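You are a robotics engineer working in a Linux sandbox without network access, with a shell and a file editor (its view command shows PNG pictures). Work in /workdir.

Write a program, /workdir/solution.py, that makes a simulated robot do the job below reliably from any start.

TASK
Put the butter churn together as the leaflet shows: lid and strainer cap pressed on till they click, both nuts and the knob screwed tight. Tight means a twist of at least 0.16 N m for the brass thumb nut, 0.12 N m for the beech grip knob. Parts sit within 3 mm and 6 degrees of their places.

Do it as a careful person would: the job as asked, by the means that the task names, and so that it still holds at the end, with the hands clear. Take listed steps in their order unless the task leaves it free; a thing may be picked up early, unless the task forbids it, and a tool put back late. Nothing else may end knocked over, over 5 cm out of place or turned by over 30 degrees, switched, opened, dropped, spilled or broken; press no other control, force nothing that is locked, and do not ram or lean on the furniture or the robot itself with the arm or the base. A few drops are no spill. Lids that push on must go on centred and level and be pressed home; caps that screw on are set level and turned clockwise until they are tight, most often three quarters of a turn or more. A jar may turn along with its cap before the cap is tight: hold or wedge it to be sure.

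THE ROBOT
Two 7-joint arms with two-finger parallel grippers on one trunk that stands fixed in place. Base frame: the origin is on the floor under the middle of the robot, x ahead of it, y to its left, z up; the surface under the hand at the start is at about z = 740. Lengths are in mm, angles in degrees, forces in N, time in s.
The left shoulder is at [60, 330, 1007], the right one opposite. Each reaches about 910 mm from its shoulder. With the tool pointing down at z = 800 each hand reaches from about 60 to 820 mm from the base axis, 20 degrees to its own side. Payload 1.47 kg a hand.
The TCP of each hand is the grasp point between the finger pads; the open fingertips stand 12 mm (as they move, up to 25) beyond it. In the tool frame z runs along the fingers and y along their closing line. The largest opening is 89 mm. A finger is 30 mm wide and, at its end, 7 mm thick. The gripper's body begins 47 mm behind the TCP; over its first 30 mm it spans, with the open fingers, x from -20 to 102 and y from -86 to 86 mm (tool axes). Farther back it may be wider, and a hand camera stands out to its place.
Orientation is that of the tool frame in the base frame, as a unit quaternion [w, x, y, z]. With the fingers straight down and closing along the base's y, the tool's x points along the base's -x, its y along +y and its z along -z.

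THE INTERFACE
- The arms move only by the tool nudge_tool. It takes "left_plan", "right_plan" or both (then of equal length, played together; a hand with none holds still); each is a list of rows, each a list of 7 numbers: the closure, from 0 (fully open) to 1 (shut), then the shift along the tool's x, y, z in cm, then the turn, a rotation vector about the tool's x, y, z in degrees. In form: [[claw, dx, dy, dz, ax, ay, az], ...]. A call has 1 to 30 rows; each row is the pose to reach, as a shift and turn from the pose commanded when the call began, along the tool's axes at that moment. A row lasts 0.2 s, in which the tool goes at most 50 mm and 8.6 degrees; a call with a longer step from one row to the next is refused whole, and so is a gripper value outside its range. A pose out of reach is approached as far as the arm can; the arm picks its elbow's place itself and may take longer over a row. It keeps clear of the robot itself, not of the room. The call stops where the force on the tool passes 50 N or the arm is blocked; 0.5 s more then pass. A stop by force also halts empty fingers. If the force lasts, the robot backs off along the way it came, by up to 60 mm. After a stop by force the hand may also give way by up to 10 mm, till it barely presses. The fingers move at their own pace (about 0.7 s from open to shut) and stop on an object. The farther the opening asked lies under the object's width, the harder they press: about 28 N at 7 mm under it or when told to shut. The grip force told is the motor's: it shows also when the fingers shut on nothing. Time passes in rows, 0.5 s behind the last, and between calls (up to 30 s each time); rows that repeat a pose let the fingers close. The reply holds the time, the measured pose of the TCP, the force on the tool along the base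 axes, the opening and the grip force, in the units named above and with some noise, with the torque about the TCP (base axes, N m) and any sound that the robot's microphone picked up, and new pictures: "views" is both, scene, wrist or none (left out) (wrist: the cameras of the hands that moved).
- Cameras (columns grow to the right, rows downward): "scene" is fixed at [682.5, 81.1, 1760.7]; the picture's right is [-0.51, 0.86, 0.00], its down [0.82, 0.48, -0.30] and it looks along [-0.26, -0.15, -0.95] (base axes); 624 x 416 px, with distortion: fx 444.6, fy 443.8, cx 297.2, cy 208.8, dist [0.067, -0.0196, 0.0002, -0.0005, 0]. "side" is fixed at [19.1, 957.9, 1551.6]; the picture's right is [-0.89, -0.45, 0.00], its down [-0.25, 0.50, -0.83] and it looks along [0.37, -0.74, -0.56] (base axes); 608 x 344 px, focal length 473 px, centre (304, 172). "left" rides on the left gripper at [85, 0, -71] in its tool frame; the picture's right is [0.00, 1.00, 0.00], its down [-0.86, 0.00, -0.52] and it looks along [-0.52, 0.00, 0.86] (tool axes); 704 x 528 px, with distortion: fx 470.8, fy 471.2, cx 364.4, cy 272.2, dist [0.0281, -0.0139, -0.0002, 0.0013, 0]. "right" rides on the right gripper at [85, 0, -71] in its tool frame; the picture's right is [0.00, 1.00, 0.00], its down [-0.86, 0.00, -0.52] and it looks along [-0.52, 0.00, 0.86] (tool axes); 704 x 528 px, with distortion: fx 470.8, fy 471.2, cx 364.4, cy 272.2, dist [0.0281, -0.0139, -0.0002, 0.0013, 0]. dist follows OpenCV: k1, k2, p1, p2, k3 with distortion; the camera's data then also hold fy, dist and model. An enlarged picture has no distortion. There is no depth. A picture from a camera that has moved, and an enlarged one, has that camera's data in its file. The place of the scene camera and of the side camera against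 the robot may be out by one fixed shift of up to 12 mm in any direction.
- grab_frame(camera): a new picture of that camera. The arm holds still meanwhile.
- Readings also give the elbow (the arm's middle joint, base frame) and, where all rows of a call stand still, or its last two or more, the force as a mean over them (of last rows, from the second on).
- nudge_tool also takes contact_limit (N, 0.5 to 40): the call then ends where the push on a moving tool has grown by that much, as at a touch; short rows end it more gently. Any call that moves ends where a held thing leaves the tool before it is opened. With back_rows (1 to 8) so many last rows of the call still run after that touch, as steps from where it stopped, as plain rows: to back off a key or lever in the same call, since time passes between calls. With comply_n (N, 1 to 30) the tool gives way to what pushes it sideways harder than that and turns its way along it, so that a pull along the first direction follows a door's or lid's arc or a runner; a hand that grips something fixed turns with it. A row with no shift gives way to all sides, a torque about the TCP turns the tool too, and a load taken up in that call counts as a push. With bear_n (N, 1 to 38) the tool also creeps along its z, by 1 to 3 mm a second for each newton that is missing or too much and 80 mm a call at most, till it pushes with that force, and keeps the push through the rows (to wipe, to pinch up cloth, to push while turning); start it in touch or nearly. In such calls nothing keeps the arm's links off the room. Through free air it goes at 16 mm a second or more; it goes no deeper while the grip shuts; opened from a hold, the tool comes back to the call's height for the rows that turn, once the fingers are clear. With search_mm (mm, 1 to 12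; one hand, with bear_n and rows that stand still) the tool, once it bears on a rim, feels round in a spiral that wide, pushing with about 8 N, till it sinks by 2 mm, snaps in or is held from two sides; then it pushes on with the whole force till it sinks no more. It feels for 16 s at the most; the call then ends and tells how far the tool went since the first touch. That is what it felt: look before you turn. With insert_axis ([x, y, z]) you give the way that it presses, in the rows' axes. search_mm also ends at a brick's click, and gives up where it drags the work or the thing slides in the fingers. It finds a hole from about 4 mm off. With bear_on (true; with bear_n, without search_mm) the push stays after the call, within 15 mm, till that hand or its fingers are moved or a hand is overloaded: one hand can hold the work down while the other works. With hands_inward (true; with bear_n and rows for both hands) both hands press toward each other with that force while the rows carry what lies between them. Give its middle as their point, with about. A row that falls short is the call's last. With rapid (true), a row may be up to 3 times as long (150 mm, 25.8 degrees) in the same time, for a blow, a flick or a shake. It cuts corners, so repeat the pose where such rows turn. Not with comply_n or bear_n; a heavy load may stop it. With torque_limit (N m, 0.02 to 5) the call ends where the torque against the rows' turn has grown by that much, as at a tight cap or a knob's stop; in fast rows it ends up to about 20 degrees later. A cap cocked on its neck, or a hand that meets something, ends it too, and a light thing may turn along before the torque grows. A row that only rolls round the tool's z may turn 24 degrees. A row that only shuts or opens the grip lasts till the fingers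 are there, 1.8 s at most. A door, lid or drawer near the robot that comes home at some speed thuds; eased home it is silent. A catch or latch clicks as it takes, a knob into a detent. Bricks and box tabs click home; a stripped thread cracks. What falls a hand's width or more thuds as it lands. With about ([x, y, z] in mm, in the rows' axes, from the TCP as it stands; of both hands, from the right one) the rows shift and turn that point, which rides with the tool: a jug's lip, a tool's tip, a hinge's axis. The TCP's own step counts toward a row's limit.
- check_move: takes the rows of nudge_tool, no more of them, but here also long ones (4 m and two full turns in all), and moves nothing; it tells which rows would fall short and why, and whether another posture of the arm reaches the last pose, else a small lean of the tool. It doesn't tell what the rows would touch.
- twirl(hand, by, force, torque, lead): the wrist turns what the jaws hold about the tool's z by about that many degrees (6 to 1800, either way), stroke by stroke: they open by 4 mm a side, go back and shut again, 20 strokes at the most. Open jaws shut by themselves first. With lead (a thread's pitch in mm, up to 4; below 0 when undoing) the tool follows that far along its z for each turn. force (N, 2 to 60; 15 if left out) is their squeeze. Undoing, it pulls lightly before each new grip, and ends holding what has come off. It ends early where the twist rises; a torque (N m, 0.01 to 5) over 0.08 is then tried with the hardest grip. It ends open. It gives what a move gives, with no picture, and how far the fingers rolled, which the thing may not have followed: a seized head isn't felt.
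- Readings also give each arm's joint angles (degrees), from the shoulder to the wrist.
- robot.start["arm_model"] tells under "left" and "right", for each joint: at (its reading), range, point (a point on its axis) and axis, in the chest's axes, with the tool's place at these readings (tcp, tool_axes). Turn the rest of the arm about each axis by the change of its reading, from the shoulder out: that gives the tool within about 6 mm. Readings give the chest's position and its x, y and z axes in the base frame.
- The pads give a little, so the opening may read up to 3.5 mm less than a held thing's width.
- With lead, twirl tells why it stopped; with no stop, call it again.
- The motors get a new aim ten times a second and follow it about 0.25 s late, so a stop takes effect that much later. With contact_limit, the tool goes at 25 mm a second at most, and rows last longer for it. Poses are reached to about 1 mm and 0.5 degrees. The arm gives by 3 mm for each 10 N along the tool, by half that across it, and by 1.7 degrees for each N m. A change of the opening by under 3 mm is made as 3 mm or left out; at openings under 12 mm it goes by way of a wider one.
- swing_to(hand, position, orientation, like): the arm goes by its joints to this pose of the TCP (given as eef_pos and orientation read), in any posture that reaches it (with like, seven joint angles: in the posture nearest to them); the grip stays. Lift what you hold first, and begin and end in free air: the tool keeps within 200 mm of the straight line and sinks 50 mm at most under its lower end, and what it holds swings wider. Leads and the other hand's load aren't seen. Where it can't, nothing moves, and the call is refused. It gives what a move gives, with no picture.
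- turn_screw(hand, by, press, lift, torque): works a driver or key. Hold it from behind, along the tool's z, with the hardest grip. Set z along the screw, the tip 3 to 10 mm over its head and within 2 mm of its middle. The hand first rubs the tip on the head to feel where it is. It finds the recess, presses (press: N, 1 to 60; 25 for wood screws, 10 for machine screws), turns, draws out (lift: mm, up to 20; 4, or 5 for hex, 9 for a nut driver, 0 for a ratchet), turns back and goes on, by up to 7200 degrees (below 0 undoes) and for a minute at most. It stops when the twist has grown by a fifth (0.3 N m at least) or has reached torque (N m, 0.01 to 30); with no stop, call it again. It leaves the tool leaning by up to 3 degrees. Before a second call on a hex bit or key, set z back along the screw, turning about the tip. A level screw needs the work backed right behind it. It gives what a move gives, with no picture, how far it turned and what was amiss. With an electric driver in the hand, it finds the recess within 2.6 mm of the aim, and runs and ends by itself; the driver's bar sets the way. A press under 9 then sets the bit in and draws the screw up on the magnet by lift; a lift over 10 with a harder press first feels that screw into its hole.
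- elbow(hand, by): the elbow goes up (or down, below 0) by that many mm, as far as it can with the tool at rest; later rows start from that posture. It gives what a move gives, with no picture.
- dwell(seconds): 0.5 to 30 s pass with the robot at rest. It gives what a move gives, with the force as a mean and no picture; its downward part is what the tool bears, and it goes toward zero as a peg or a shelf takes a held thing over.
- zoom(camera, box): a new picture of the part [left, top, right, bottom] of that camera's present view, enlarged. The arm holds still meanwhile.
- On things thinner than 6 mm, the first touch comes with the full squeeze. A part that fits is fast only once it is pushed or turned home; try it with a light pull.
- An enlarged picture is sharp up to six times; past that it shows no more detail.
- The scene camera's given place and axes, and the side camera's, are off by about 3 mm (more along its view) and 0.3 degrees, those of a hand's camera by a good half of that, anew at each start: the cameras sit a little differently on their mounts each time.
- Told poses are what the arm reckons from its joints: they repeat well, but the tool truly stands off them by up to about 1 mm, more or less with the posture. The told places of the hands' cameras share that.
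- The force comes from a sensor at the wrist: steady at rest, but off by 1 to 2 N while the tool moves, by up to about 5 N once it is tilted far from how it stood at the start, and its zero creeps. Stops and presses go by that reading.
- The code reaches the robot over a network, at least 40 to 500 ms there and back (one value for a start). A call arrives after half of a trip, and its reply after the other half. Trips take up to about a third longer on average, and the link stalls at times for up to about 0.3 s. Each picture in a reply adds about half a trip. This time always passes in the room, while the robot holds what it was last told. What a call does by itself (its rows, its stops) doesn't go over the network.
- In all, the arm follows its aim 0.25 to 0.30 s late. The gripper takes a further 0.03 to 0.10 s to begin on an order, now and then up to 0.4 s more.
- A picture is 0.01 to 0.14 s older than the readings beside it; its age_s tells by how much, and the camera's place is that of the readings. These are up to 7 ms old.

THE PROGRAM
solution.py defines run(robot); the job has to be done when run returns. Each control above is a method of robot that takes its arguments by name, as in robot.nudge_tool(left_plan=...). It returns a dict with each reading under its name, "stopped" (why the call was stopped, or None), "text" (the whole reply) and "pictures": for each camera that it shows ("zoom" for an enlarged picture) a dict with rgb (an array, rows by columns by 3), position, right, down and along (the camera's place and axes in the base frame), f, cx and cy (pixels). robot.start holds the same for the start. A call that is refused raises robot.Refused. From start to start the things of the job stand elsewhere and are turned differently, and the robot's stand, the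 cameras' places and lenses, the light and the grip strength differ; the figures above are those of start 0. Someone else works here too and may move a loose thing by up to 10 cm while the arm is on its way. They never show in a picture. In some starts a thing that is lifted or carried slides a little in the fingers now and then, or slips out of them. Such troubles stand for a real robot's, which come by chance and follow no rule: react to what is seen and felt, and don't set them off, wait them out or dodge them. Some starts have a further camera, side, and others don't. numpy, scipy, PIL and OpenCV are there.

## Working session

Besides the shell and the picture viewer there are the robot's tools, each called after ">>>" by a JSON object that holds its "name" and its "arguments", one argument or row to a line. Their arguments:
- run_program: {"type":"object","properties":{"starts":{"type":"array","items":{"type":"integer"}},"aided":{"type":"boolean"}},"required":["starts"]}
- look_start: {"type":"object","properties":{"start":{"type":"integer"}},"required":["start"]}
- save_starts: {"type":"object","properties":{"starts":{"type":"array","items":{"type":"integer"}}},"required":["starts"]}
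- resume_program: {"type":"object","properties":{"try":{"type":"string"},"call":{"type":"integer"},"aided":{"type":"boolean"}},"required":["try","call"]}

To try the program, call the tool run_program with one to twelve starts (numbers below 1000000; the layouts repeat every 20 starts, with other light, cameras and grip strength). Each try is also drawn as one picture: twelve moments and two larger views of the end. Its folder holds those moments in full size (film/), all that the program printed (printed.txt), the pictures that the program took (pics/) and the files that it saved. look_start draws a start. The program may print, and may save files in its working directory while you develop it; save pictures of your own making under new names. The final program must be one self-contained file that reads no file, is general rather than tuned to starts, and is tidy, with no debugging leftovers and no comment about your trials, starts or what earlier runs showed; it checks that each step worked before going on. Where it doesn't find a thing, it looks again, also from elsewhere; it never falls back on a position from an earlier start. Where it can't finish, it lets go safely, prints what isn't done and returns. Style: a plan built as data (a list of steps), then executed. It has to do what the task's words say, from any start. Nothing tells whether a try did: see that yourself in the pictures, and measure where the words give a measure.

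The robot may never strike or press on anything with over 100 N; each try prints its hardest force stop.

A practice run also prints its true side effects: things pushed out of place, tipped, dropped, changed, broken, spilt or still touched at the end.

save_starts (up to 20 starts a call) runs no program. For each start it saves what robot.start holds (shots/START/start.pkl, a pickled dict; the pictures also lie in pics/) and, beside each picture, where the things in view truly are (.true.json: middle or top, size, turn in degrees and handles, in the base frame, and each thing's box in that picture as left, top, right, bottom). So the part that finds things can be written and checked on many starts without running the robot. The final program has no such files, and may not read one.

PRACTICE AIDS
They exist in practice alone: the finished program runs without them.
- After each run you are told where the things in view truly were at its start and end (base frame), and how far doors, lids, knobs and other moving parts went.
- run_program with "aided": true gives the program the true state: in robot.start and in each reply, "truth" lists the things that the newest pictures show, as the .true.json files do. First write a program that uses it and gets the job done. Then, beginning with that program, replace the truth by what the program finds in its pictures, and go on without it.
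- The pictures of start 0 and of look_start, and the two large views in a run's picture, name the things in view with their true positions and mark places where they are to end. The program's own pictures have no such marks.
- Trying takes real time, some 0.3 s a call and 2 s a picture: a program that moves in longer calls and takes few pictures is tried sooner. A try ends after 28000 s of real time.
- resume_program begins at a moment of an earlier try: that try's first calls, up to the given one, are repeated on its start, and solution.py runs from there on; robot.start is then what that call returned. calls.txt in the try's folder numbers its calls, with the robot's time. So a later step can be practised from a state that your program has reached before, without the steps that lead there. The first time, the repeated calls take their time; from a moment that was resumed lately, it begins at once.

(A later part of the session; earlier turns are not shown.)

```bash
cd /workdir && cat src/e_hand.py
```

```text
# ---------------------------------------------------------------- hands

DOWN = np.diag([-1.0, 1, -1, 1])
FULL_OPENING = 89.0
TABLE = 740.0
TRAVEL = 1085.0  # at this height of the TCP the hand and any load pass over everything
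ROLL_LIMIT = 150.0
AXES = 'right', 'down', 'along'
ARM_LENGTH, WRIST_BACK, WRIST_ASIDE = 638.0, 247.0, 76.0


class Trouble(Exception):
    """Something did not go as it should."""


def tool_pose(stance):
    """A stance is x, y, z of the TCP, the hand's yaw, and its lean about the closing line."""
    return frame(*stance[:4]) @ turned('y', stance[4]) @ DOWN


def stance_of(pose, near_yaw):
    yaw = near_yaw + wrap(math.degrees(math.atan2(-pose[0, 1], pose[1, 1])) - near_yaw)
    rest = frame(yaw=-yaw) @ pose @ DOWN
    return np.array([*pose[:3, 3], yaw, math.degrees(math.atan2(rest[0, 2], rest[2, 2]))])


def raised(stance, by):
    return stance + (0, 0, by, 0, 0)


def withdrawn(stance, by):
    return stance_of(tool_pose(stance) @ frame(z=-by), stance[3])


class Hand:
    def __init__(self, robot, side, readings):
        self.robot, self.side, self.readings = robot, side, readings
        self.outward = 1 if side == 'left' else -1
        self.easy_yaw = 160.0 * self.outward
        self.aim_opening(self.opening)
        self.drift, self.camera_fix = np.eye(4), np.eye(4)
        self.yaw_offset = yaw_of(self.pose @ DOWN) + self.roll
        self.mount = self.lens = self.lens_pose = None
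        self.load = self.grasp = self.grip = None
        self.held_width, self.carry_height = 0.0, TRAVEL
        self.clicks = 0

    # What the hand reads

    def reading(self, name):
        return np.array(self.readings[f'{self.side}_{name}'], float)

    @property
    def opening(self):
        return float(self.reading('gripper_width'))

    @property
    def roll(self):
        """The wrist's angle; it grows as the hand turns clockwise, seen from behind."""
        return -self.outward * self.reading('joint angles')[6]

    @property
    def contorted(self):
        """Whether the elbow has swung out or the wrist has flipped over."""
        joints = self.reading('joint angles')
        return abs(joints[2]) > 40 or joints[5] < 0

    @property
    def read_pose(self):
        pose = frame(*self.reading('eef_pos'))
        pose[:3, :3] = Rotation.from_quat(np.roll(self.reading('orientation'), -1)).as_matrix()
        return pose

    @property
    def pose(self):
        """The tool's pose as read, less the drift of that reading against the camera's place."""
        pose = self.read_pose
        pose[:3, :3] = self.drift[:3, :3] @ pose[:3, :3]
        pose[:3, 3] += self.drift[:3, 3]
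        return pose

    @property
    def stance(self):
        return stance_of(self.pose, self.yaw_offset - self.roll)

    @property
    def lost_load(self):
        return self.load is not None and self.opening < self.held_width / 2

    def reaches(self, stance):
        pose = tool_pose(stance)
        way = apply(pose, (0, 0, -WRIST_BACK)) - (60, 330 * self.outward, 1007)
        along, across = way @ pose[:3, 2], norm(np.cross(way, pose[:3, 2]))
        return math.hypot(along, across - WRIST_ASIDE) < ARM_LENGTH and abs(stance[3] - self.easy_yaw) < 165

    def over(self, stance):
        """The stance at the height for travel, or as near to that as the arm reaches."""
        height = self.carry_height if self.load else TRAVEL
        higher = (raised(stance, by) for by in np.arange(height - stance[2], 0, -5))
        return next(filter(self.reaches, higher), stance)

    # Moves

    def call(self, control, **arguments):
        try:
            reply = getattr(self.robot, control)(**arguments)
        except self.robot.Refused as refusal:
            raise Trouble(f'{control} was refused: {refusal}') from None
        self.readings.update(reply)
        self.clicks += any(line.startswith('heard') and ('snap' in line or 'click' in line)
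                           for line in reply['text'].splitlines())
        return reply

    def play(self, rows, **options):
        """Plays rows of shifts (mm) and turns. Gives why they were stopped, if they were."""
        plan = [[self.closure, *(float(v) / 10 for v in row[:3]), *map(float, row[3:])] for row in rows]
        stopped = self.call('nudge_tool', **{f'{self.side}_plan': plan}, **options)['stopped']
        if stopped and 'held thing' in stopped:
            if self.load:
                raise Trouble(f'the {self.load.name} slipped out of the fingers')
            return None
        return stopped

    def go(self, goal, pace=40.0, **options):
        """Goes straight to the stance, by pace mm a row. Gives why it was stopped, if it was."""
        way = goal - self.stance
        count = max(1, math.ceil(max(norm(way[:3]) / pace, norm(way[3:]) / 7.8)))
        path = np.linspace(goal - way, goal, count + 1)[1:]
        for leg in np.array_split(path, math.ceil(max(count / 28, norm(way[3:]) / 160))):
            askew = turn_of(inverse(self.pose) @ tool_pose(self.stance))
            if norm(askew) > 3:
                self.play([[0, 0, 0, *askew * share] for share in np.linspace(0, 1, 8)])
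            steps = inverse(self.pose) @ np.array([tool_pose(stance) for stance in (*leg, leg[-1], leg[-1])])
            stopped = self.play([[*step[:3, 3], *turn_of(step)] for step in steps], **options)
            if stopped:
                return stopped
            if np.abs(self.stance - leg[-1]).max() > 8:
                nearer = norm(goal - self.stance) < norm(way) - 5
                return self.go(goal, pace, **options) if nearer else 'the pose is out of reach'
        return None

    def move(self, goal, pace=40.0):
        stopped = self.go(goal, pace)
        if stopped:
            raise Trouble(f'the {self.side} hand was stopped: {stopped}')

    def touches(self, goal, pace=5.0, force=4):
        """Goes to the stance gently, and tells whether it met something on the way."""
        stopped = self.go(goal, pace, contact_limit=force)
        if stopped and 'reach' in stopped:
            raise Trouble(f'the {self.side} hand was stopped: {stopped}')
        return bool(stopped)

    def approach(self, goal):
        if self.touches(goal) and norm((self.stance - goal)[:3]) > 4:
            raise Trouble(f'something is in the way of the {self.side} hand')

    def back_off(self, distance):
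        """Draws the hand back along its fingers, or else up; the arm may still be pressing at first."""
        goal = withdrawn(self.stance, distance)
        if not self.reaches(goal):
            goal = raised(self.stance, distance)
        self.play([[0, 0, -4 * row, 0, 0, 0] for row in (1, 2, 3, 3)])
        self.move(goal, pace=12)

    def lift(self, by):
        """Lifts the load gently. If it is caught it is let go, lest it take something along."""
        part = self.load
        if self.touches(raised(self.stance, by), pace=10, force=9):
            self.release()
            part.lose()
            raise Trouble(f'the {part.name} is caught')

    def rise(self):
        top = self.over(self.stance)
        if top[2] - self.stance[2] > 60:
            if self.load:
                self.lift(30)
            else:
                self.move(raised(self.stance, 30), pace=10)
        if top[2] - self.stance[2] > 5:
            self.move(top)

    def travel(self, goal):
        """Goes to a stance in free air, over the top of everything."""
        if norm((goal - self.stance)[[0, 1, 3, 4]]) > 25:
            self.rise()
            if self.go(self.over(goal)):
                self.swing(self.over(goal))
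        self.move(goal)

    def look_out(self, lookout):
        self.travel(np.array(lookout) * (1, self.outward, 1, self.outward, 1))

    def swing(self, goal):
        """Goes to the stance by the arm's joints, ending with the elbow up and in."""
        orientation = np.roll(Rotation.from_matrix(tool_pose(goal)[:3, :3]).as_quat(), 1)
        like = [40, -20, -10, 115, 0, 85, self.outward * (goal[3] - self.yaw_offset)]
        self.call('swing_to', hand=self.side, position=goal[:3].tolist(), orientation=orientation.tolist(), like=like)

    def park(self):
        home = np.array([390, 340 * self.outward, TRAVEL, self.easy_yaw, 0])
        self.travel(home)
        if self.contorted:
            self.swing(home)

    def aim_opening(self, opening):
        """The fingers go to this opening during the next move."""
        self.closure = float(np.clip(1 - opening / FULL_OPENING, 0, 1))

    def set_opening(self, opening):
        self.aim_opening(opening)
        self.play([[0] * 6] * 2)

    def release(self):
        """Lets go, and draws the fingers back till they are well clear of the load."""
        depth = tip_reach(self.opening) - apply(self.grip, self.load.shape.corners)[:, 2].min()
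        self.load = None
        self.set_opening(self.opening + 9)
        self.back_off(depth + 30)

    def twist(self, angle, pace, **options):
        count = math.ceil(abs(angle) / pace)
        return self.play([[0] * 5 + [angle * (row + 1) / count] for row in range(count)], **options)

    # Pictures

    def view(self, picture):
        camera = frame(*picture['position'])
        camera[:3, :3] = Rotation.from_matrix(np.transpose([picture[axis] for axis in AXES])).as_matrix()
        if self.mount is None:
            self.mount = inverse(self.pose) @ camera
        tool, read = camera @ inverse(self.mount), self.read_pose
        self.drift = tool @ inverse(read)
        self.drift[:3, 3] = tool[:3, 3] - read[:3, 3]
        camera = tool @ self.camera_fix @ self.mount
        return View({**picture, **dict(zip(AXES, camera[:3, :3].T)), 'position': camera[:3, 3]})

    def overview(self):
        view = self.view(self.call('grab_frame', camera=self.side)['pictures'][self.side])
        self.lens, self.lens_pose = view, self.pose
        return view

    def close_up(self, shape, pose, margin):
        """An enlarged picture of the shape at this pose, and of margin mm around it."""
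        corners = apply(self.lens_pose @ inverse(self.pose) @ pose, shape.corners)
        pixels, size = self.lens.project(corners), self.lens.size
        margin *= abs(self.lens.scale(corners.mean(axis=0)))
        low, high = np.clip([pixels.min(axis=0) - margin, pixels.max(axis=0) + margin], 0, size)
        half = size / 2 * max(*(high - low) / size, 1 / 6)
        middle = np.clip((low + high) / 2, half, size - half)
        box = np.round([*(middle - half), *(middle + half)]).astype(int).tolist()
        return self.view(self.call('zoom', camera=self.side, box=box)['pictures']['zoom'])

    def in_the_way(self):
        """The fingers and what they hold, as they stand in the camera's view."""
        load = [(self.load.shape, self.pose @ self.grip)] if self.load else []
        return [(finger_shape(self.opening), self.pose), *load]

    def calibrate(self):
        """Finds how the camera truly sits on the hand, from where it sees the open fingers."""
        view, fingers = self.overview(), finger_shape(self.opening)
        guesses = search(fingers, view, [self.pose], grid(7, 7, 8, step=0.8), 0.8)
        seen = best_fit(fingers, [fit(fingers, guess, [view], (3, 3, 3, 0.2, 0.2, 0.2), reach=1.2)
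                                  for guess in guesses])
        if seen is not None:
            self.camera_fix = inverse(seen) @ self.pose @ self.camera_fix
        return seen is not None
```

```bash
cd /workdir && cat src/f_parts.py
```

```text
# ---------------------------------------------------------------- the parts

AROUND, FINELY, HALVES = tuple(range(0, 360, 30)), tuple(range(0, 360, 10)), (90, 270)
LENGTHWISE = tuple(yaw for yaw in FINELY if abs(wrap(yaw, 180)) <= 30)
CROSSWISE = tuple(yaw + 90 for yaw in LENGTHWISE)


@dataclass(frozen=True)
class Grasp:
    """Where the fingertips end on a part that lies at the origin, and how the hand may stand."""
    at: tuple
    width: float
    yaws: tuple = AROUND
    leans: tuple = (0, 15, -15, 25, -25)
    ahead: float = 0  # how far the middle of the pads lies beside that point
    mounts: bool = True  # if not, the part is laid down again to be taken anew
    turn: float = 0  # by so much it is then turned upright
    slants: bool = False  # the hand comes in along its fingers, not straight down

    @property
    def opening(self):
        return self.width + 11


@dataclass(frozen=True)
class Posture:
    """A way for a part to lie on a level top: its looks, its grasps (the best first), its tilt toward x."""
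    shape: Shape
    grasps: tuple = ()
    tilt: float = 0
    spin: float = 0  # about its own axis

    @property
    def pose(self):
        tilted = turned('y', self.tilt) @ turned('z', self.spin)
        low = apply(tilted, self.shape.corners)[:, 2].min() if self.tilt else 0
        return frame(-apply(tilted, self.shape.middle)[0], 0, -low) @ tilted

    @property
    def sprawls(self):
        """Whether this is a large part that has toppled, and may well rest on something."""
        return self.tilt > 0 and self.shape in (DASHER, LID, WHEEL)


@dataclass(frozen=True)
class Seat:
    """A part's place in the frame of its base."""
    base: str
    pose: np.ndarray
    entry: float  # from this height above the seat on it may touch
    loose: float  # from this height on it is guided and may be let go
    yaw: float  # how the hand best stands
    peek: tuple = (0, 0, 45)  # the shift of the hand from which its camera sees the base


class Part:
    def __init__(self, name, side, postures, seat=None, stand=None):
        """The first posture is the upright one. stand names what it comes on, and how high."""
        self.name, self.side, self.postures, self.seat, self.stand = name, side, postures, seat, stand
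        self.posture, self.pose = postures[0], None
        self.mounted = self.fallen = False
        self.view = None  # the picture in which it was last found after a fall
        self.setbacks = 0  # after each it is looked for, and taken, from another side
        self.tried = []  # the grasps that have failed on it since it was last picked up
        self.clicks = 0  # how many clicks had been heard when it was picked up

    @property
    def shape(self):
        return self.posture.shape

    @property
    def place(self):
        """The frame on which it lies."""
        return self.pose @ inverse(self.posture.pose)

    def lose(self):
        self.posture, self.pose, self.view, self.mounted, self.fallen = self.postures[0], None, None, False, True


def fetching(width, yaws=FINELY, along=0):
    """Grasps that only bring a part out of a tight spot."""
    return [Grasp((along, 0, 1.7), width, yaws, (0, 25, -25, 45), ahead, mounts=False) for ahead in (0, 9, -9)]


def upright(shape, height, width, yaws=AROUND):
    """Close to other things a small part is taken with the pads' edges, or from the side."""
    grasps = [Grasp((0, 0, height), width, yaws, ahead=ahead) for ahead in (0, 8, -8)]
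    return Posture(shape, (*grasps, Grasp((0, 0, height), width, yaws, (45,), mounts=False)))


def flat(shape, width, tilt=0, *first):
    """A thin part is taken with the fingertips on the table; if tilted, it leans on something."""
    grasps = [Grasp((0, 0, -2.5), width, FINELY, (0,), ahead, mounts=not tilt) for ahead in (0, 9, -9)]
    return Posture(shape, (*first, *grasps), tilt)


def lying(shape, width, length, tilt=90, along=0, yaws=(180,)):
    """A part that has fallen on its side, with its top toward x."""
    grasps = [Grasp((along, 0, 1.7), width, yaws, (-25,), mounts=False, turn=80),
              Grasp((along, 0, 1.7), width, (0, 180), mounts=False),
              *fetching(width + 4, LENGTHWISE, along), *fetching(length + 4, CROSSWISE)]
    return Posture(shape, tuple(grasps), tilt)


def toppled_lid(tilt, spin, turn):
    """The lid is turned back by the ends of its bracket; one that stands on edge is fetched by its rim."""
    ends, rim = apply(Posture(LID, (), tilt, spin).pose, [(53, 0, 64), (-40, 0, 8)])
    ends = ends[0], 0, max(ends[2] - 13, 1.7)
    grasps = [Grasp(ends, 70, (180,), (-30,), mounts=False, turn=turn),
              Grasp(ends, 70, (180,), (-8, -15), mounts=False), Grasp(ends, 70, (0,), (45,), mounts=False)]
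    if tilt <= 90:
        grasps.append(Grasp(tuple(rim), 16, HALVES, (0,), mounts=False))
    return Posture(LID, tuple(grasps), tilt, spin)


def toppled_dasher(tilt):
    """The dasher lies on two of its paddles. It is stood up by its shaft, or else fetched by the other two."""
    shaft, paddles = apply(Posture(DASHER, (), tilt, 45).pose, [(0, 0, 137), (0, 0, 60)]) + [(0, 0, -12), (0, 0, 10)]
    grasps = [Grasp((shaft[0], 0, max(shaft[2], 1.7)), 10, (180,), (lean,), mounts=False, turn=tilt)
              for lean in (-30, -15, 0)]
    grasps += [Grasp(tuple(paddles), width, yaws, (0, 25, -25), ahead, mounts=False)
               for ahead in (0, 18, -18) for width, yaws in ((57, (0, 180)), (66, HALVES))]
    return Posture(DASHER, tuple(grasps), tilt, 45)


def toppled_wheel(spin):
    """The wheel lies on its rim and its crank. It is stood up by its hub, or else fetched by its rim."""
    pose = Posture(WHEEL, (), 118.6, spin).pose
    hub, rim = apply(pose @ frame(yaw=-spin), [(11, 0, 32), (-27, 0, 4.6)])
    grasps = (Grasp(tuple(hub), 18, (180,), (-30,), mounts=False, turn=110, slants=True),
              Grasp(tuple(rim), 18, HALVES, mounts=False))
    return Posture(WHEEL, grasps, 118.6, spin)


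def upturned(shape, width):
    return Posture(shape, (Grasp((0, 0, 1.7), width, AROUND, (-20,), 5, mounts=False, turn=77), *fetching(width)), 180)


def make_parts():
    bracket, crank = ((53.1, 0, 42.5), 26, HALVES), ((28.5, 0, 56), 16)
    dasher = [Posture(DASHER, (Grasp((0, 0, 123), 10, FINELY, (0,)), Grasp((0, 0, 146), 8.5, FINELY, (0,)))),
              toppled_dasher(90), toppled_dasher(109.3)]
    lid = [Posture(LID, (Grasp(*bracket, (0,)), Grasp(*bracket, (20, -20, 40), mounts=False))),
           toppled_lid(72, 0, 72), toppled_lid(90, 0, 90), toppled_lid(144.2, 180, 120)]
    wheel = [Posture(WHEEL, (Grasp(*crank, (0,), (0,)), Grasp(*crank, (180,), (0,), mounts=False),
                             Grasp(*crank, (0,), (-20,), mounts=False))),
             toppled_wheel(118), toppled_wheel(-118)]
    nut = [upright(NUT, 4, 23), upturned(UPTURNED_NUT, 23), lying(LYING_NUT, 23, 20)]
    pinion = [upright(PINION, 4, 24), *[lying(shape, 24, 20, yaws=(0, 180)) for shape in LYING_PINIONS]]
    along_ridge = Grasp((0, 0, -2.5), 23, (70, 90, 110, 250, 270, 290), (0,))
    bar = [upright(BAR, 4.5, 26, HALVES), lying(BAR, 70, 20, 90, -4), lying(BAR, 70, 26, 134),
           lying(BAR, 70, 26, 180, yaws=(0, 180))]
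    parts = [
        Part('jar', 'left', [Posture(JAR)]),
        Part('block', 'left', [Posture(BLOCK)]),
        Part('dasher', 'left', dasher, Seat('jar', frame(0, 0, 8), 20, 3, 180, (0, 0, 135)), ('block', 6)),
        Part('lid', 'left', lid, Seat('jar', frame(0, 0, 130, -90), 43, 4, 180, (0, 120, 40))),
        Part('knob', 'left', [upright(KNOB, 31, 30), lying(KNOB, 30, 56, 80, 12)],
             Seat('lid', frame(*KNOB_STUD, 16), 13, 9, 270)),
        Part('strainer cap', 'left', [upright(CAP, 6, 23), upturned(OPEN_CAP, 23), lying(OPEN_CAP, 23, 20, 97)],
             Seat('lid', frame(*STRAINER, 17), 8, 3.5, 270)),
        Part('leaflet', 'right', [Posture(LEAFLET)]),
        Part('crank wheel', 'right', wheel, Seat('lid', frame(13, 0, 67) @ turned('y', 90), 12, 6, -90, (55, 0, 50))),
        Part('bearing bar', 'right', bar, Seat('lid', frame(53.1, 0, 72), 20, 3, -180)),
        Part('rest', 'right', [Posture(REST)]),
        Part('washer', 'right', [flat(WASHER, 23, 0, along_ridge), flat(WASHER, 23, 20)],
             Seat('lid', frame(0, 0, 19.5), 23, 8, -90), ('rest', 14)),
        Part('pinion', 'right', pinion, Seat('lid', frame(0, 0, 22.6), 20, 3, -90)),
        Part('first nut', 'right', nut, Seat('lid', frame(*STUDS[0], 82), 10, 8.6, -180)),
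        Part('second nut', 'right', nut, Seat('lid', frame(*STUDS[1], 82), 10, 8.6, -180)),
    ]
    return {part.name: part for part in parts}


# Stances of the left hand from which the table is searched; the right hand's are mirrored.
LOOKOUTS = [(390, 190, 1130, 0, 0), (600, 200, 1130, 180, 0), (520, 300, 1130, 90, 0),
            (330, 340, 1130, 30, 0), (420, 20, 1130, 0, 0), (480, 60, 1130, 270, 0)]
# Level tops, other than the table, on which a falling part may land, and their heights.
TOPS = {'lid': 16, 'block': 26, 'rest': 6}
TABLE_EDGE = 305.0  # where the table begins, along x
ON_TABLE, LEANING = (3, 3, 0.5, 0, 0, 6), (3, 3, 3, 3, 3, 6)
SURE_ROOM, LEAST_ROOM = 18.0, 5.0
CLEARING = lathe((10, 5), (30, 5), (50, 5), (90, 100), sides=12)


def swept(stance, points):
    """Where these points of the hand pass as it comes straight down to the stance."""
    heights = (0, 35, 70, 110) if abs(stance[4]) > 5 else (0,)
    return np.vstack([apply(tool_pose(raised(stance, height)), points) for height in heights])


class Bench:
    """Knows where the parts are, and looks for them."""

    def __init__(self, robot):
        readings = dict(robot.start)
        self.hands = {side: Hand(robot, side, readings) for side in ('left', 'right')}
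        self.parts = make_parts()
        self.last_view = None

    def other_hand(self, hand):
        return self.hands['right' if hand.side == 'left' else 'left']

    def others(self, *but):
        held = [hand.load for hand in self.hands.values()]
        return [(part.shape, part.pose) for part in self.parts.values()
                if part.pose is not None and part not in (*but, *held)]

    def seat_pose(self, part):
        pose = self.parts[part.seat.base].pose @ part.seat.pose
        if part.shape is PINION:
            pose = frame(*pose[:3, 3], yaw_of(self.parts['dasher'].pose))
        return pose

    def has_seat(self, part):
        """Whether what the part goes on is in its place."""
        return part.seat and (part.seat.base == 'jar' or self.parts[part.seat.base].mounted)

    def sits(self, part, height, aside):
        """Whether the part is on its seat, about this height above it and this far beside it at most."""
        seat = self.seat_pose(part)
        offset = (part.pose - seat)[:3, 3]
        return norm(offset[:2]) < aside and -5 < offset[2] < height + 2.5 and tilt_of(inverse(seat) @ part.pose) < 6

    def relocate(self, part, pose):
        """Notes where a part is; what is mounted together has moved together."""
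        together = [other for other in self.parts.values() if other.mounted or other.shape is JAR]
        if part in together and part.shape in (JAR, LID) and part.pose is not None:
            change = pose @ inverse(part.pose)
            for other in together:
                other.pose = change @ other.pose
        part.pose = pose

    # Looking closely

    def sight(self, hand, part, guess, spans=(6, 6, 0), turn=8, slack=ON_TABLE, earlier=()):
        """Looks at where the part should be. Gives its pose, or None."""
        view = self.last_view = hand.close_up(part.shape, guess, max(spans) + 4)
        others = self.others(part) + hand.in_the_way()
        pose = best_fit(part.shape, recognise(part.shape, [view, *earlier], guess, spans, turn, slack, others))
        if pose is not None and earlier and fit(part.shape, pose, [view], slack, others)[1] < part.shape.share / 2:
            return None  # only the earlier pictures show it there
        return pose

    def sight_on_seat(self, hand, part, height):
        """Looks for the part up to this height above its seat. Gives its pose, or None."""
        seat = self.seat_pose(part)
        guess = (seat if part.pose is None else part.pose).copy()
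        guess[:3, 3] = seat[:3, 3] + (0, 0, height / 2)
        turn = 0 if part.shape is WHEEL else 180 if part.pose is None else 6
        return self.sight(hand, part, guess, (0, 0, height / 2 + 5), turn, (0.6, 0.6, 2, 1, 1, 2))

    def sight_leaning(self, hand, part, foot):
        """Looks for a tall part that stands or leans with its foot near this point. Gives its pose, or None."""
        view = hand.close_up(part.shape, frame(*foot), 45)
        others = self.others(part) + hand.in_the_way()
        poses = [frame(*foot, heading) @ turned('y', tilt) @ frame(yaw=spin - heading)
                 for tilt in range(0, 25, 6) for heading in range(0, 360, 18 if tilt else 360)
                 for spin in range(0, 90, 10)]
        guesses = search(part.shape, view, poses, grid(15, 15, 15, step=3), 3, others, keep=6)
        fits = [fit(part.shape, guess, [view], LEANING, others, frame(*apply(guess, part.shape.middle)), 5)
                for guess in guesses]
        return best_fit(part.shape, [(pose, score - 0.1) for pose, score in fits])

    def identify(self, hand, part, place, again=False):
        """Sees whether the part lies near this place. Notes where, and in which posture."""
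        view = self.last_view = hand.close_up(part.shape, place @ part.posture.pose, 28 if part.fallen else 14)
        others, found = self.others(part) + hand.in_the_way(), []
        turn = 6 if part.shape is LEAFLET else 180 if part.fallen or part.pose is None else 20
        for posture in part.postures if part.fallen else [part.posture]:
            shape = posture.shape
            slack = LEANING if posture.sprawls or part.fallen and shape is DASHER else ON_TABLE
            for pose, score in recognise(shape, [view], place @ posture.pose, (10, 10, 0), turn, slack, others):
                if again and part.view and score > shape.share:
                    earlier = recognise(shape, [part.view], pose, (6, 6, 0), 0, slack, self.others(part))
                    score = (score + max(share for _, share in earlier)) / 2
                shown = view.extent(shape, pose, others)
                if score > shape.share and (not part.fallen or shown > 0.7 * view.extent(shape, pose)):
                    found.append(((score - 0.4) * shown if part.fallen else score, posture, pose))
        if found:
            _, part.posture, pose = max(found, key=lambda entry: entry[0])
            part.view = view if part.fallen else None
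            self.relocate(part, pose)
        return bool(found)

    # Searching

    def likely_places(self, hand, part, view, middle, spans, keep):
        """Places on the level around this middle where the view shows something like the part, and how like."""
        others = hand.in_the_way() + ([] if part.mounted else self.others(part))
        mask = view.mask(others, middle[2] + 1)
        for posture in part.postures if part.fallen else [part.posture]:
            shape = FROM_AFAR.get(posture.shape, posture.shape)
            count = 36 if posture.sprawls else 12
            yaws = np.unique(np.arange(count) * shape.period_at(posture.pose) / count)
            if shape is LEAFLET or part.mounted:
                yaws = np.arange(-120, -59, 4)
            for pose in scan(shape, view, [frame(*middle, yaw) @ posture.pose for yaw in yaws], spans, keep, mask):
                pose, score = fit(shape, pose, [view], ON_TABLE, others, frame(*apply(pose, shape.middle)), 4)
                yield score * view.extent(shape, pose, others) / view.extent(shape, pose), pose @ inverse(posture.pose)

    def places(self, hand, part, view):
        """Where a part may be: where it was, on its stand, on the table, or on top of something."""
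        if part.pose is not None:
            yield part.place
        if part.stand and self.parts[part.stand[0]].pose is not None:
            yield self.parts[part.stand[0]].pose @ frame(z=part.stand[1])
        height = TABLE + (part.seat.pose[2, 3] if part.mounted else 0)
        likely = list(self.likely_places(hand, part, view, (560, 0, height), (300, 540), 8))
        for name, height in TOPS.items():
            top = self.parts[name]
            if part.fallen and top is not part and top.pose is not None:
                likely += [(score, place) for score, place in
                           self.likely_places(hand, part, view, apply(top.pose, (0, 0, height)), (0, 0), 2)
                           if top.shape.distance(top.pose, apply(place, [(0, 0, -2)])) < 0]
        tried = []
        for _, place in sorted(likely, key=lambda entry: -entry[0]):
            if len(tried) < 6 and place[0, 3] > TABLE_EDGE and all(norm(place[:3, 3] - at) > 5 for at in tried):
                tried.append(place[:3, 3])
                yield place

    def spot(self, hand, part, view):
        """Looks for the part from where the hand stands. Tells whether it was found."""
        if part.fallen and part.pose is None and self.has_seat(part):
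            if part.shape is DASHER:
                stands = (self.parts[name].pose for name in ('block', 'jar'))
                poses = (self.sight_leaning(hand, part, apply(at, (0, 0, 15))) for at in stands if at is not None)
                part.pose = next((pose for pose in poses if pose is not None), None)
            else:
                part.pose = self.sight_on_seat(hand, part, part.seat.entry)
            if part.pose is not None:
                return True
        return any(self.identify(hand, part, place) for place in self.places(hand, part, view))

    def find(self, hand, parts):
        """Searches for the parts from one lookout after the other. Gives those that were not found."""
        first = sum(part.setbacks for part in parts) % len(LOOKOUTS)
        for lookout in LOOKOUTS[first:] + LOOKOUTS[:first]:
            if parts:
                hand.look_out(lookout)
                view = hand.overview()
                parts = [part for part in parts if not self.spot(hand, part, view)]
        return parts

    def take_stock(self, hand):
        """Looks again for the churn and for the loose things on this hand's side."""
        churn = self.parts['lid' if self.parts['lid'].mounted else 'jar']
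        loose = [part for part in self.parts.values() if part.side == hand.side and not part.mounted
                 and part is not hand.load and part.shape not in (JAR, LEAFLET)]
        missing = self.find(hand, [churn, *sorted(loose, key=lambda part: part.pose is None)])
        if churn in missing:
            raise Trouble(f'the {churn.name} is not found')
        for part in loose:
            if part in missing:
                part.lose()
            elif part.fallen and self.has_seat(part):
                part.mounted = self.sits(part, part.seat.loose, 8)

    # Room for the hand

    def room(self, points, floor=-math.inf, *but):
        """How far these points stay from what rises over the floor."""
        middle = points.mean(axis=0)
        reach = norm(points - middle, axis=1).max() + SURE_ROOM
        return min([SURE_ROOM] + [shape.distance(pose, points, floor) for shape, pose in self.others(*but)
                                  if norm(pose[:2, 3] - middle[:2]) < reach + norm(shape.corners, axis=1).max()])

    def roomiest(self, hand, stances, points, best_yaw, enough, floor=-math.inf, *but):
        """The easiest stance with enough room for these points of the hand, else one of the roomiest."""
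        stances, rooms = [stance for stance in stances if hand.reaches(raised(stance, 100))], []
        stances.sort(key=lambda stance: abs(stance[3] - best_yaw) + 30 * abs(stance[4]))
        for stance in stances:
            rooms.append(self.room(swept(stance, points), floor, *but))
            if rooms[-1] >= enough:
                return stance, rooms[-1]
        if not rooms:
            return None, -math.inf
        first = next(index for index, room in enumerate(rooms) if room >= max(rooms) - 0.2 * abs(max(rooms)))
        return stances[first], rooms[first]
```

```bash
cd /workdir && cat src/a_head.py src/b_shape.py src/c_models.py
```

```text
"""Puts the butter churn together in the order of its leaflet.

Parts are found by fitting their outlines to the pictures of the hand cameras. Lengths are
in mm and angles in degrees. A pose is a 4 x 4 matrix; a part's own frame has its origin in
the middle of its foot and z up.
"""
import math
from dataclasses import dataclass
from itertools import product

import cv2
import numpy as np
from scipy.spatial import ConvexHull
from scipy.spatial.transform import Rotation

# ---------------------------------------------------------------- poses


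def turned(axis, angle):
    pose = np.eye(4)
    pose[:3, :3] = Rotation.from_euler(axis, angle, degrees=True).as_matrix()
    return pose


def frame(x=0.0, y=0.0, z=0.0, yaw=0.0):
    pose = turned('z', yaw)
    pose[:3, 3] = x, y, z
    return pose


def apply(pose, points):
    return np.asarray(points, float) @ pose[:3, :3].T + pose[:3, 3]


def yaw_of(pose):
    return math.degrees(math.atan2(pose[1, 0], pose[0, 0]))


def heading_of(pose):
    """Where the top of a tilted thing points to; for a level thing, its yaw."""
    return math.degrees(math.atan2(pose[1, 2], pose[0, 2])) if abs(pose[2, 2]) < 0.9 else yaw_of(pose)


def tilt_of(pose):
    return math.degrees(math.atan2(norm(pose[:2, 2]), pose[2, 2]))


def turn_of(pose):
    return Rotation.from_matrix(pose[:3, :3]).as_rotvec(degrees=True)


def wrap(angle, period=360.0):
    return (angle + period / 2) % period - period / 2


inverse = np.linalg.inv
norm = np.linalg.norm

# ---------------------------------------------------------------- shapes


def circle(radius, z, at=(0, 0), sides=48):
    angles = np.arange(sides) * 2 * math.pi / sides
    radius *= 2 / (1 + math.cos(math.pi / sides))
    return np.stack([at[0] + radius * np.cos(angles), at[1] + radius * np.sin(angles),
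                     np.full(sides, float(z))], axis=1)


def lathe(*profile, at=(0, 0), sides=32):
    """The corners of a round solid, from (radius, z) pairs."""
    return np.vstack([circle(radius, z, at, sides) for radius, z in profile])


def rectangle(xs, ys, z):
    return np.array([(xs[0], ys[0], z), (xs[1], ys[0], z), (xs[1], ys[1], z), (xs[0], ys[1], z)], float)


def block(xs, ys, zs):
    return np.vstack([rectangle(xs, ys, z) for z in zs])


def square(side, z):
    return rectangle((-side / 2, side / 2), (-side / 2, side / 2), z)


def teeth(zs, first=0):
    """The corners of each of the pinion's twelve teeth."""
    tooth = [(x, y, z) for z in zs for x, y in ((9.6, -1.62), (12.45, -0.87), (12.45, 0.87), (9.6, 1.62))]
    return [apply(turned('z', angle), tooth) for angle in np.arange(first, 360, 30)]


class Shape:
    """Convex solids, seen by their silhouettes, and closed lines drawn on them.

    Cores only hide what lies behind them. The shape looks the same after a turn by period
    about its z (0: after any turn). It is recognised where that share of its outline shows.
    """

    def __init__(self, solids=(), lines=(), cores=(), period=0, share=0.5, clear=False):
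        self.period, self.share, self.clear = period, share, clear
        self.pieces = [*solids, *cores]
        planes, self.firsts, ends, faces, owners = [], [], [], [], []
        for index, corners in enumerate(self.pieces):
            hull = ConvexHull(corners)
            own, face = np.unique(hull.equations.round(5), axis=0, return_inverse=True)
            face = face.ravel() + sum(map(len, planes))
            self.firsts.append(face.min())
            planes.append(own)
            for facet, neighbours in enumerate(hull.neighbors if index < len(solids) else ()):
                for opposite, other in enumerate(neighbours):
                    if face[facet] < face[other]:
                        ends.append(corners[np.delete(hull.simplices[facet], opposite)])
                        faces.append((face[facet], face[other]))
                        owners.append(index)
        for line in lines:
            line = line + (0, 0, 0.1)
            ends += list(np.stack([line, np.roll(line, 1, axis=0)], axis=1))
            faces += [(0, 0)] * len(line)
            owners += [-1] * len(line)
        self.planes = np.vstack(planes)
        self.ends, self.faces, self.owners = np.array(ends), np.array(faces), np.array(owners)
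        self.corners = np.vstack([*self.pieces, *lines])
        self.middle = np.array([0, 0, (self.corners[:, 2].min() + self.corners[:, 2].max()) / 2])

    def distance(self, pose, points, floor=-math.inf):
        """How near the nearest of the points comes, at the least, to the pieces that rise over the floor."""
        heights = apply(inverse(pose), points) @ self.planes[:, :3].T + self.planes[:, 3]
        rising = [apply(pose, corners)[:, 2].max() > floor for corners in self.pieces]
        return np.maximum.reduceat(heights, self.firsts, axis=1)[:, rising].min(initial=math.inf)

    def radius(self, pose):
        """How far the shape spreads from the plumb line through its middle."""
        return norm(((self.corners - self.middle) @ pose[:2, :3].T), axis=1).max()

    def period_at(self, pose):
        """After which turn about the plumb line the shape looks the same."""
        return self.period if abs(pose[2, 2]) > 0.97 else 360

    def hides(self, eye, points, owners=None):
        """Which points lie behind the shape, as seen from the eye (all in its own frame)."""
        if self.clear or not len(points):
            return np.zeros(len(points), bool)
        slope = (points - eye) @ self.planes[:, :3].T
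        along = -(self.planes[:, :3] @ eye + self.planes[:, 3]) / np.where(slope == 0, 1e-9, slope)
        enter = np.maximum.reduceat(np.where(slope < 0, along, -np.inf), self.firsts, axis=1)
        leave = np.minimum.reduceat(np.where(slope < 0, np.inf, along), self.firsts, axis=1)
        hit = (enter < leave + 1e-4) & (enter < 1 + 1e-4) & (leave > 0)
        if owners is not None:
            hit &= np.arange(len(self.firsts)) != owners[:, None]
        return hit.any(axis=1)

    def outline(self, pose, view, count, others=()):
        """Points spread evenly over the visible edges, and the edges' directions there."""
        eye = apply(inverse(pose), view.eye)
        front = self.planes[:, :3] @ eye + self.planes[:, 3] > 0
        shown = (front[self.faces[:, 0]] != front[self.faces[:, 1]]) | (self.owners < 0)
        start, run = self.ends[shown, 0], self.ends[shown, 1] - self.ends[shown, 0]
        length = norm(np.cross(run, start - eye), axis=1) / ((start - eye) ** 2).sum(axis=1)
        marks = (np.arange(count) + 0.5) / count * length.sum()
        edge = np.searchsorted(length.cumsum(), marks)
        points = start[edge] + run[edge] * (1 - (length.cumsum()[edge] - marks) / length[edge])[:, None]
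        seen = ~self.hides(eye, points, self.owners[shown][edge])
        points, run = apply(pose, points[seen]), run[edge][seen] @ pose[:3, :3].T
        for shape, place in others:
            back = inverse(place)
            seen = ~shape.hides(apply(back, view.eye), apply(back, points))
            points, run = points[seen], run[seen]
        return points, run / norm(run, axis=1)[:, None]


STUDS = ((53.1, -24), (53.1, 24))
KNOB_STUD = (-34, 12)
STRAINER = (-14.1, -35.2)

JAR = Shape(
    [lathe((57.7, 5), (57.7, 112), sides=48)],
    [circle(50.4, 138.2), circle(48, 141.6), circle(54.9, 5.9), circle(10.8, 27.2), circle(5.1, 27.2)],
    [lathe((57.7, 112), (50.4, 142))],
    share=0.2, clear=True)
DASHER = Shape(
    [block((-37.5, 37.5), (-3, 3), (26.5, 92.7)), block((-3, 3), (-37.5, 37.5), (26.5, 92.7)),
     lathe((8.5, 24.6), (8.5, 114), (7.5, 115)), lathe((5, 115), (5, 142.6)),
     np.vstack([square(7.07, 142.6), square(7.07, 160.3), square(3.9, 163.5)])],
    period=90, share=0.3)
LID = Shape(
    [lathe((53, 0), (53, 14.8), (52, 15.8), sides=64), lathe((13.1, 15.8), (13.1, 19.5)),
     lathe((7.65, 15.8), (7.65, 24), (6.85, 24.8), at=STRAINER),
     lathe((3, 15.8), (3, 28), (2.3, 29), at=KNOB_STUD, sides=16),
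     block((40.2, 66), (6.4, 35.2), (59.3, 70.4)), block((40.2, 66), (-35.2, -6.4), (59.3, 70.4)),
     np.vstack([rectangle((40.2, 66), (-35.2, 35.2), 59.3), rectangle((40.2, 66), (-11, 11), 40.2)]),
     *[lathe((3, 70.4), (3, 90.7), (2.3, 91.7), at=stud, sides=16) for stud in STUDS]],
    [circle(5.2, 19.5)],
    [block((37, 54), (-12, 12), (15.8, 40.2))],
    period=360, share=0.35)
WASHER = Shape([lathe((11.52, 0.85), (11.52, 2.76), (10.8, 3.05))], [circle(6.25, 3.05), circle(5.54, 2.3)])
PINION = Shape([], [np.vstack(teeth([15.8])), square(7.8, 15.8)], [lathe((8.5, 0), (8.5, 15.8))], period=90)
WHEEL = Shape(
    [lathe((40.07, 4.4), (40.07, 9.2), sides=64), lathe((9, 9.2), (9, 24), (7, 26)),
     lathe((5, 26), (5, 54.5)), lathe((6.5, 54.5), (9, 57.4), (9, 66.2)),
     np.vstack([block((0, 0), (-8.2, 8.2), (60.1, 64.3)), block((52, 52), (-7.1, 7.1), (60.1, 64.3))]),
     lathe((7.1, 60.1), (6.9, 65.6), (11.4, 93), (11.3, 100.4), (11, 107.4), at=(52, 0))],
    [circle(30.8, 9.2)],
    period=360, share=0.4)
BAR = Shape(
    [block((-13, 13), (-35, 35), (0.7, 10)), lathe((6, 10), (6, 17.3), (4.2, 19.2))],
    [circle(3.65, 10, (0, -24), 24), circle(3.65, 10, (0, 24), 24)],
    period=180)
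NUT = Shape([], [circle(10.5, 17.3), circle(3.32, 17.3, sides=24)],
            [lathe((8.3, 0), (8.3, 5)), lathe((11.2, 5), (11.2, 16))])
CAP = Shape([lathe((11.53, 0), (11.53, 14.8), (11.25, 15.7))])
KNOB = Shape([lathe((9.24, 21), (14.95, 35.8), (14.95, 47.6), (13.6, 50.5), (6, 55)), lathe((9, 0), (9.2, 21))])
LYING_PINIONS = [Shape(teeth([0, 15.8], first), cores=[lathe((9.9, 0), (9.9, 15.8))]) for first in (0, 7.5, 15, 22.5)]
LYING_NUT = Shape([lathe((7.8, 0), (8.3, 0.5), (8.3, 5)), lathe((10.5, 5), (11.3, 6), (11.3, 16.3), (10.5, 17.2))])
UPTURNED_NUT = Shape([], [circle(7.8, -0.2), circle(3.9, -0.2, sides=24), circle(10.6, 4.8)], NUT.pieces)
OPEN_CAP = Shape(CAP.pieces, [circle(8.1, -0.2)])
BLOCK = Shape([block((-39.7, 39.7), (-39.7, 39.7), (0.5, 25.7))], period=90, share=0.4)
REST = Shape([block((-24.8, 24.8), (-19.8, 19.8), (0.5, 5.7)), block((-3.8, 3.8), (-19.8, 19.8), (5.7, 13.7))],
             period=180, share=0.4)
LEAFLET = Shape([np.vstack([rectangle((-210, 210), (-96, 96), 0), rectangle((-210, 210), (30, 32), 265)])],
                [rectangle((-210, 210), (-96, -96), 0)], period=360, share=0.2)
FROM_AFAR = {PINION: NUT, **dict.fromkeys(LYING_PINIONS, CAP)}


def tip_reach(opening):
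    """How far the fingertips stand beyond the TCP."""
    return float(np.interp(opening, [8, 16, 26, 36, 50, 70, 88.8], [25, 25.1, 24.9, 24.2, 22.7, 18.5, 12.2]))


def finger_shape(opening):
    """Both fingers at this opening, in the tool's frame."""
    tip, solids, cores = tip_reach(opening) + 0.4, [], []
    for side in (-1, 1):
        face, plate, back = (side * (opening / 2 + depth) for depth in (-0.26, 3.17, 9.1))
        solids.append(np.vstack([block((-13.6, 13.6), (plate, back), (tip - 32, tip)),
                                 block((-13.45, 13.45), (face, face), (tip - 32, tip - 2.55))]))
        cores += [block((-14, 14), (plate, back + 3 * side), (tip - 32, tip - 11.5)),
                  block((-15, 15), (face - side, back + 12 * side), (tip - 70, tip - 31))]
    return Shape(solids, cores=cores, period=360, share=0.5)


def hand_points(opening, hollow=False):
    """Points that fill the room which the hand needs; if hollow, not the gap between its fingers."""
    tip, points = tip_reach(opening), []
    for xs, across, zs, step in (((-14, 14), opening / 2 + 12, (tip - 40, tip), 6),
                                 ((-20, 20), opening / 2 + 24, (-36, tip - 40), 10), ((-22, 22), 65, (-200, -36), 14),
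                                 ((20, 102), 26, (-200, -48), 14), ((-48, 48), 48, (-200, -80), 14)):
        marks = [np.linspace(low, high, math.ceil((high - low) / step) + 1)
                 for low, high in (xs, (-across, across), zs)]
        points.append(np.stack(np.meshgrid(*marks), axis=-1).reshape(-1, 3))
    if hollow:
        points[0] = points[0][np.abs(points[0][:, 1]) > opening / 2 - 1]
    return np.vstack(points)
```

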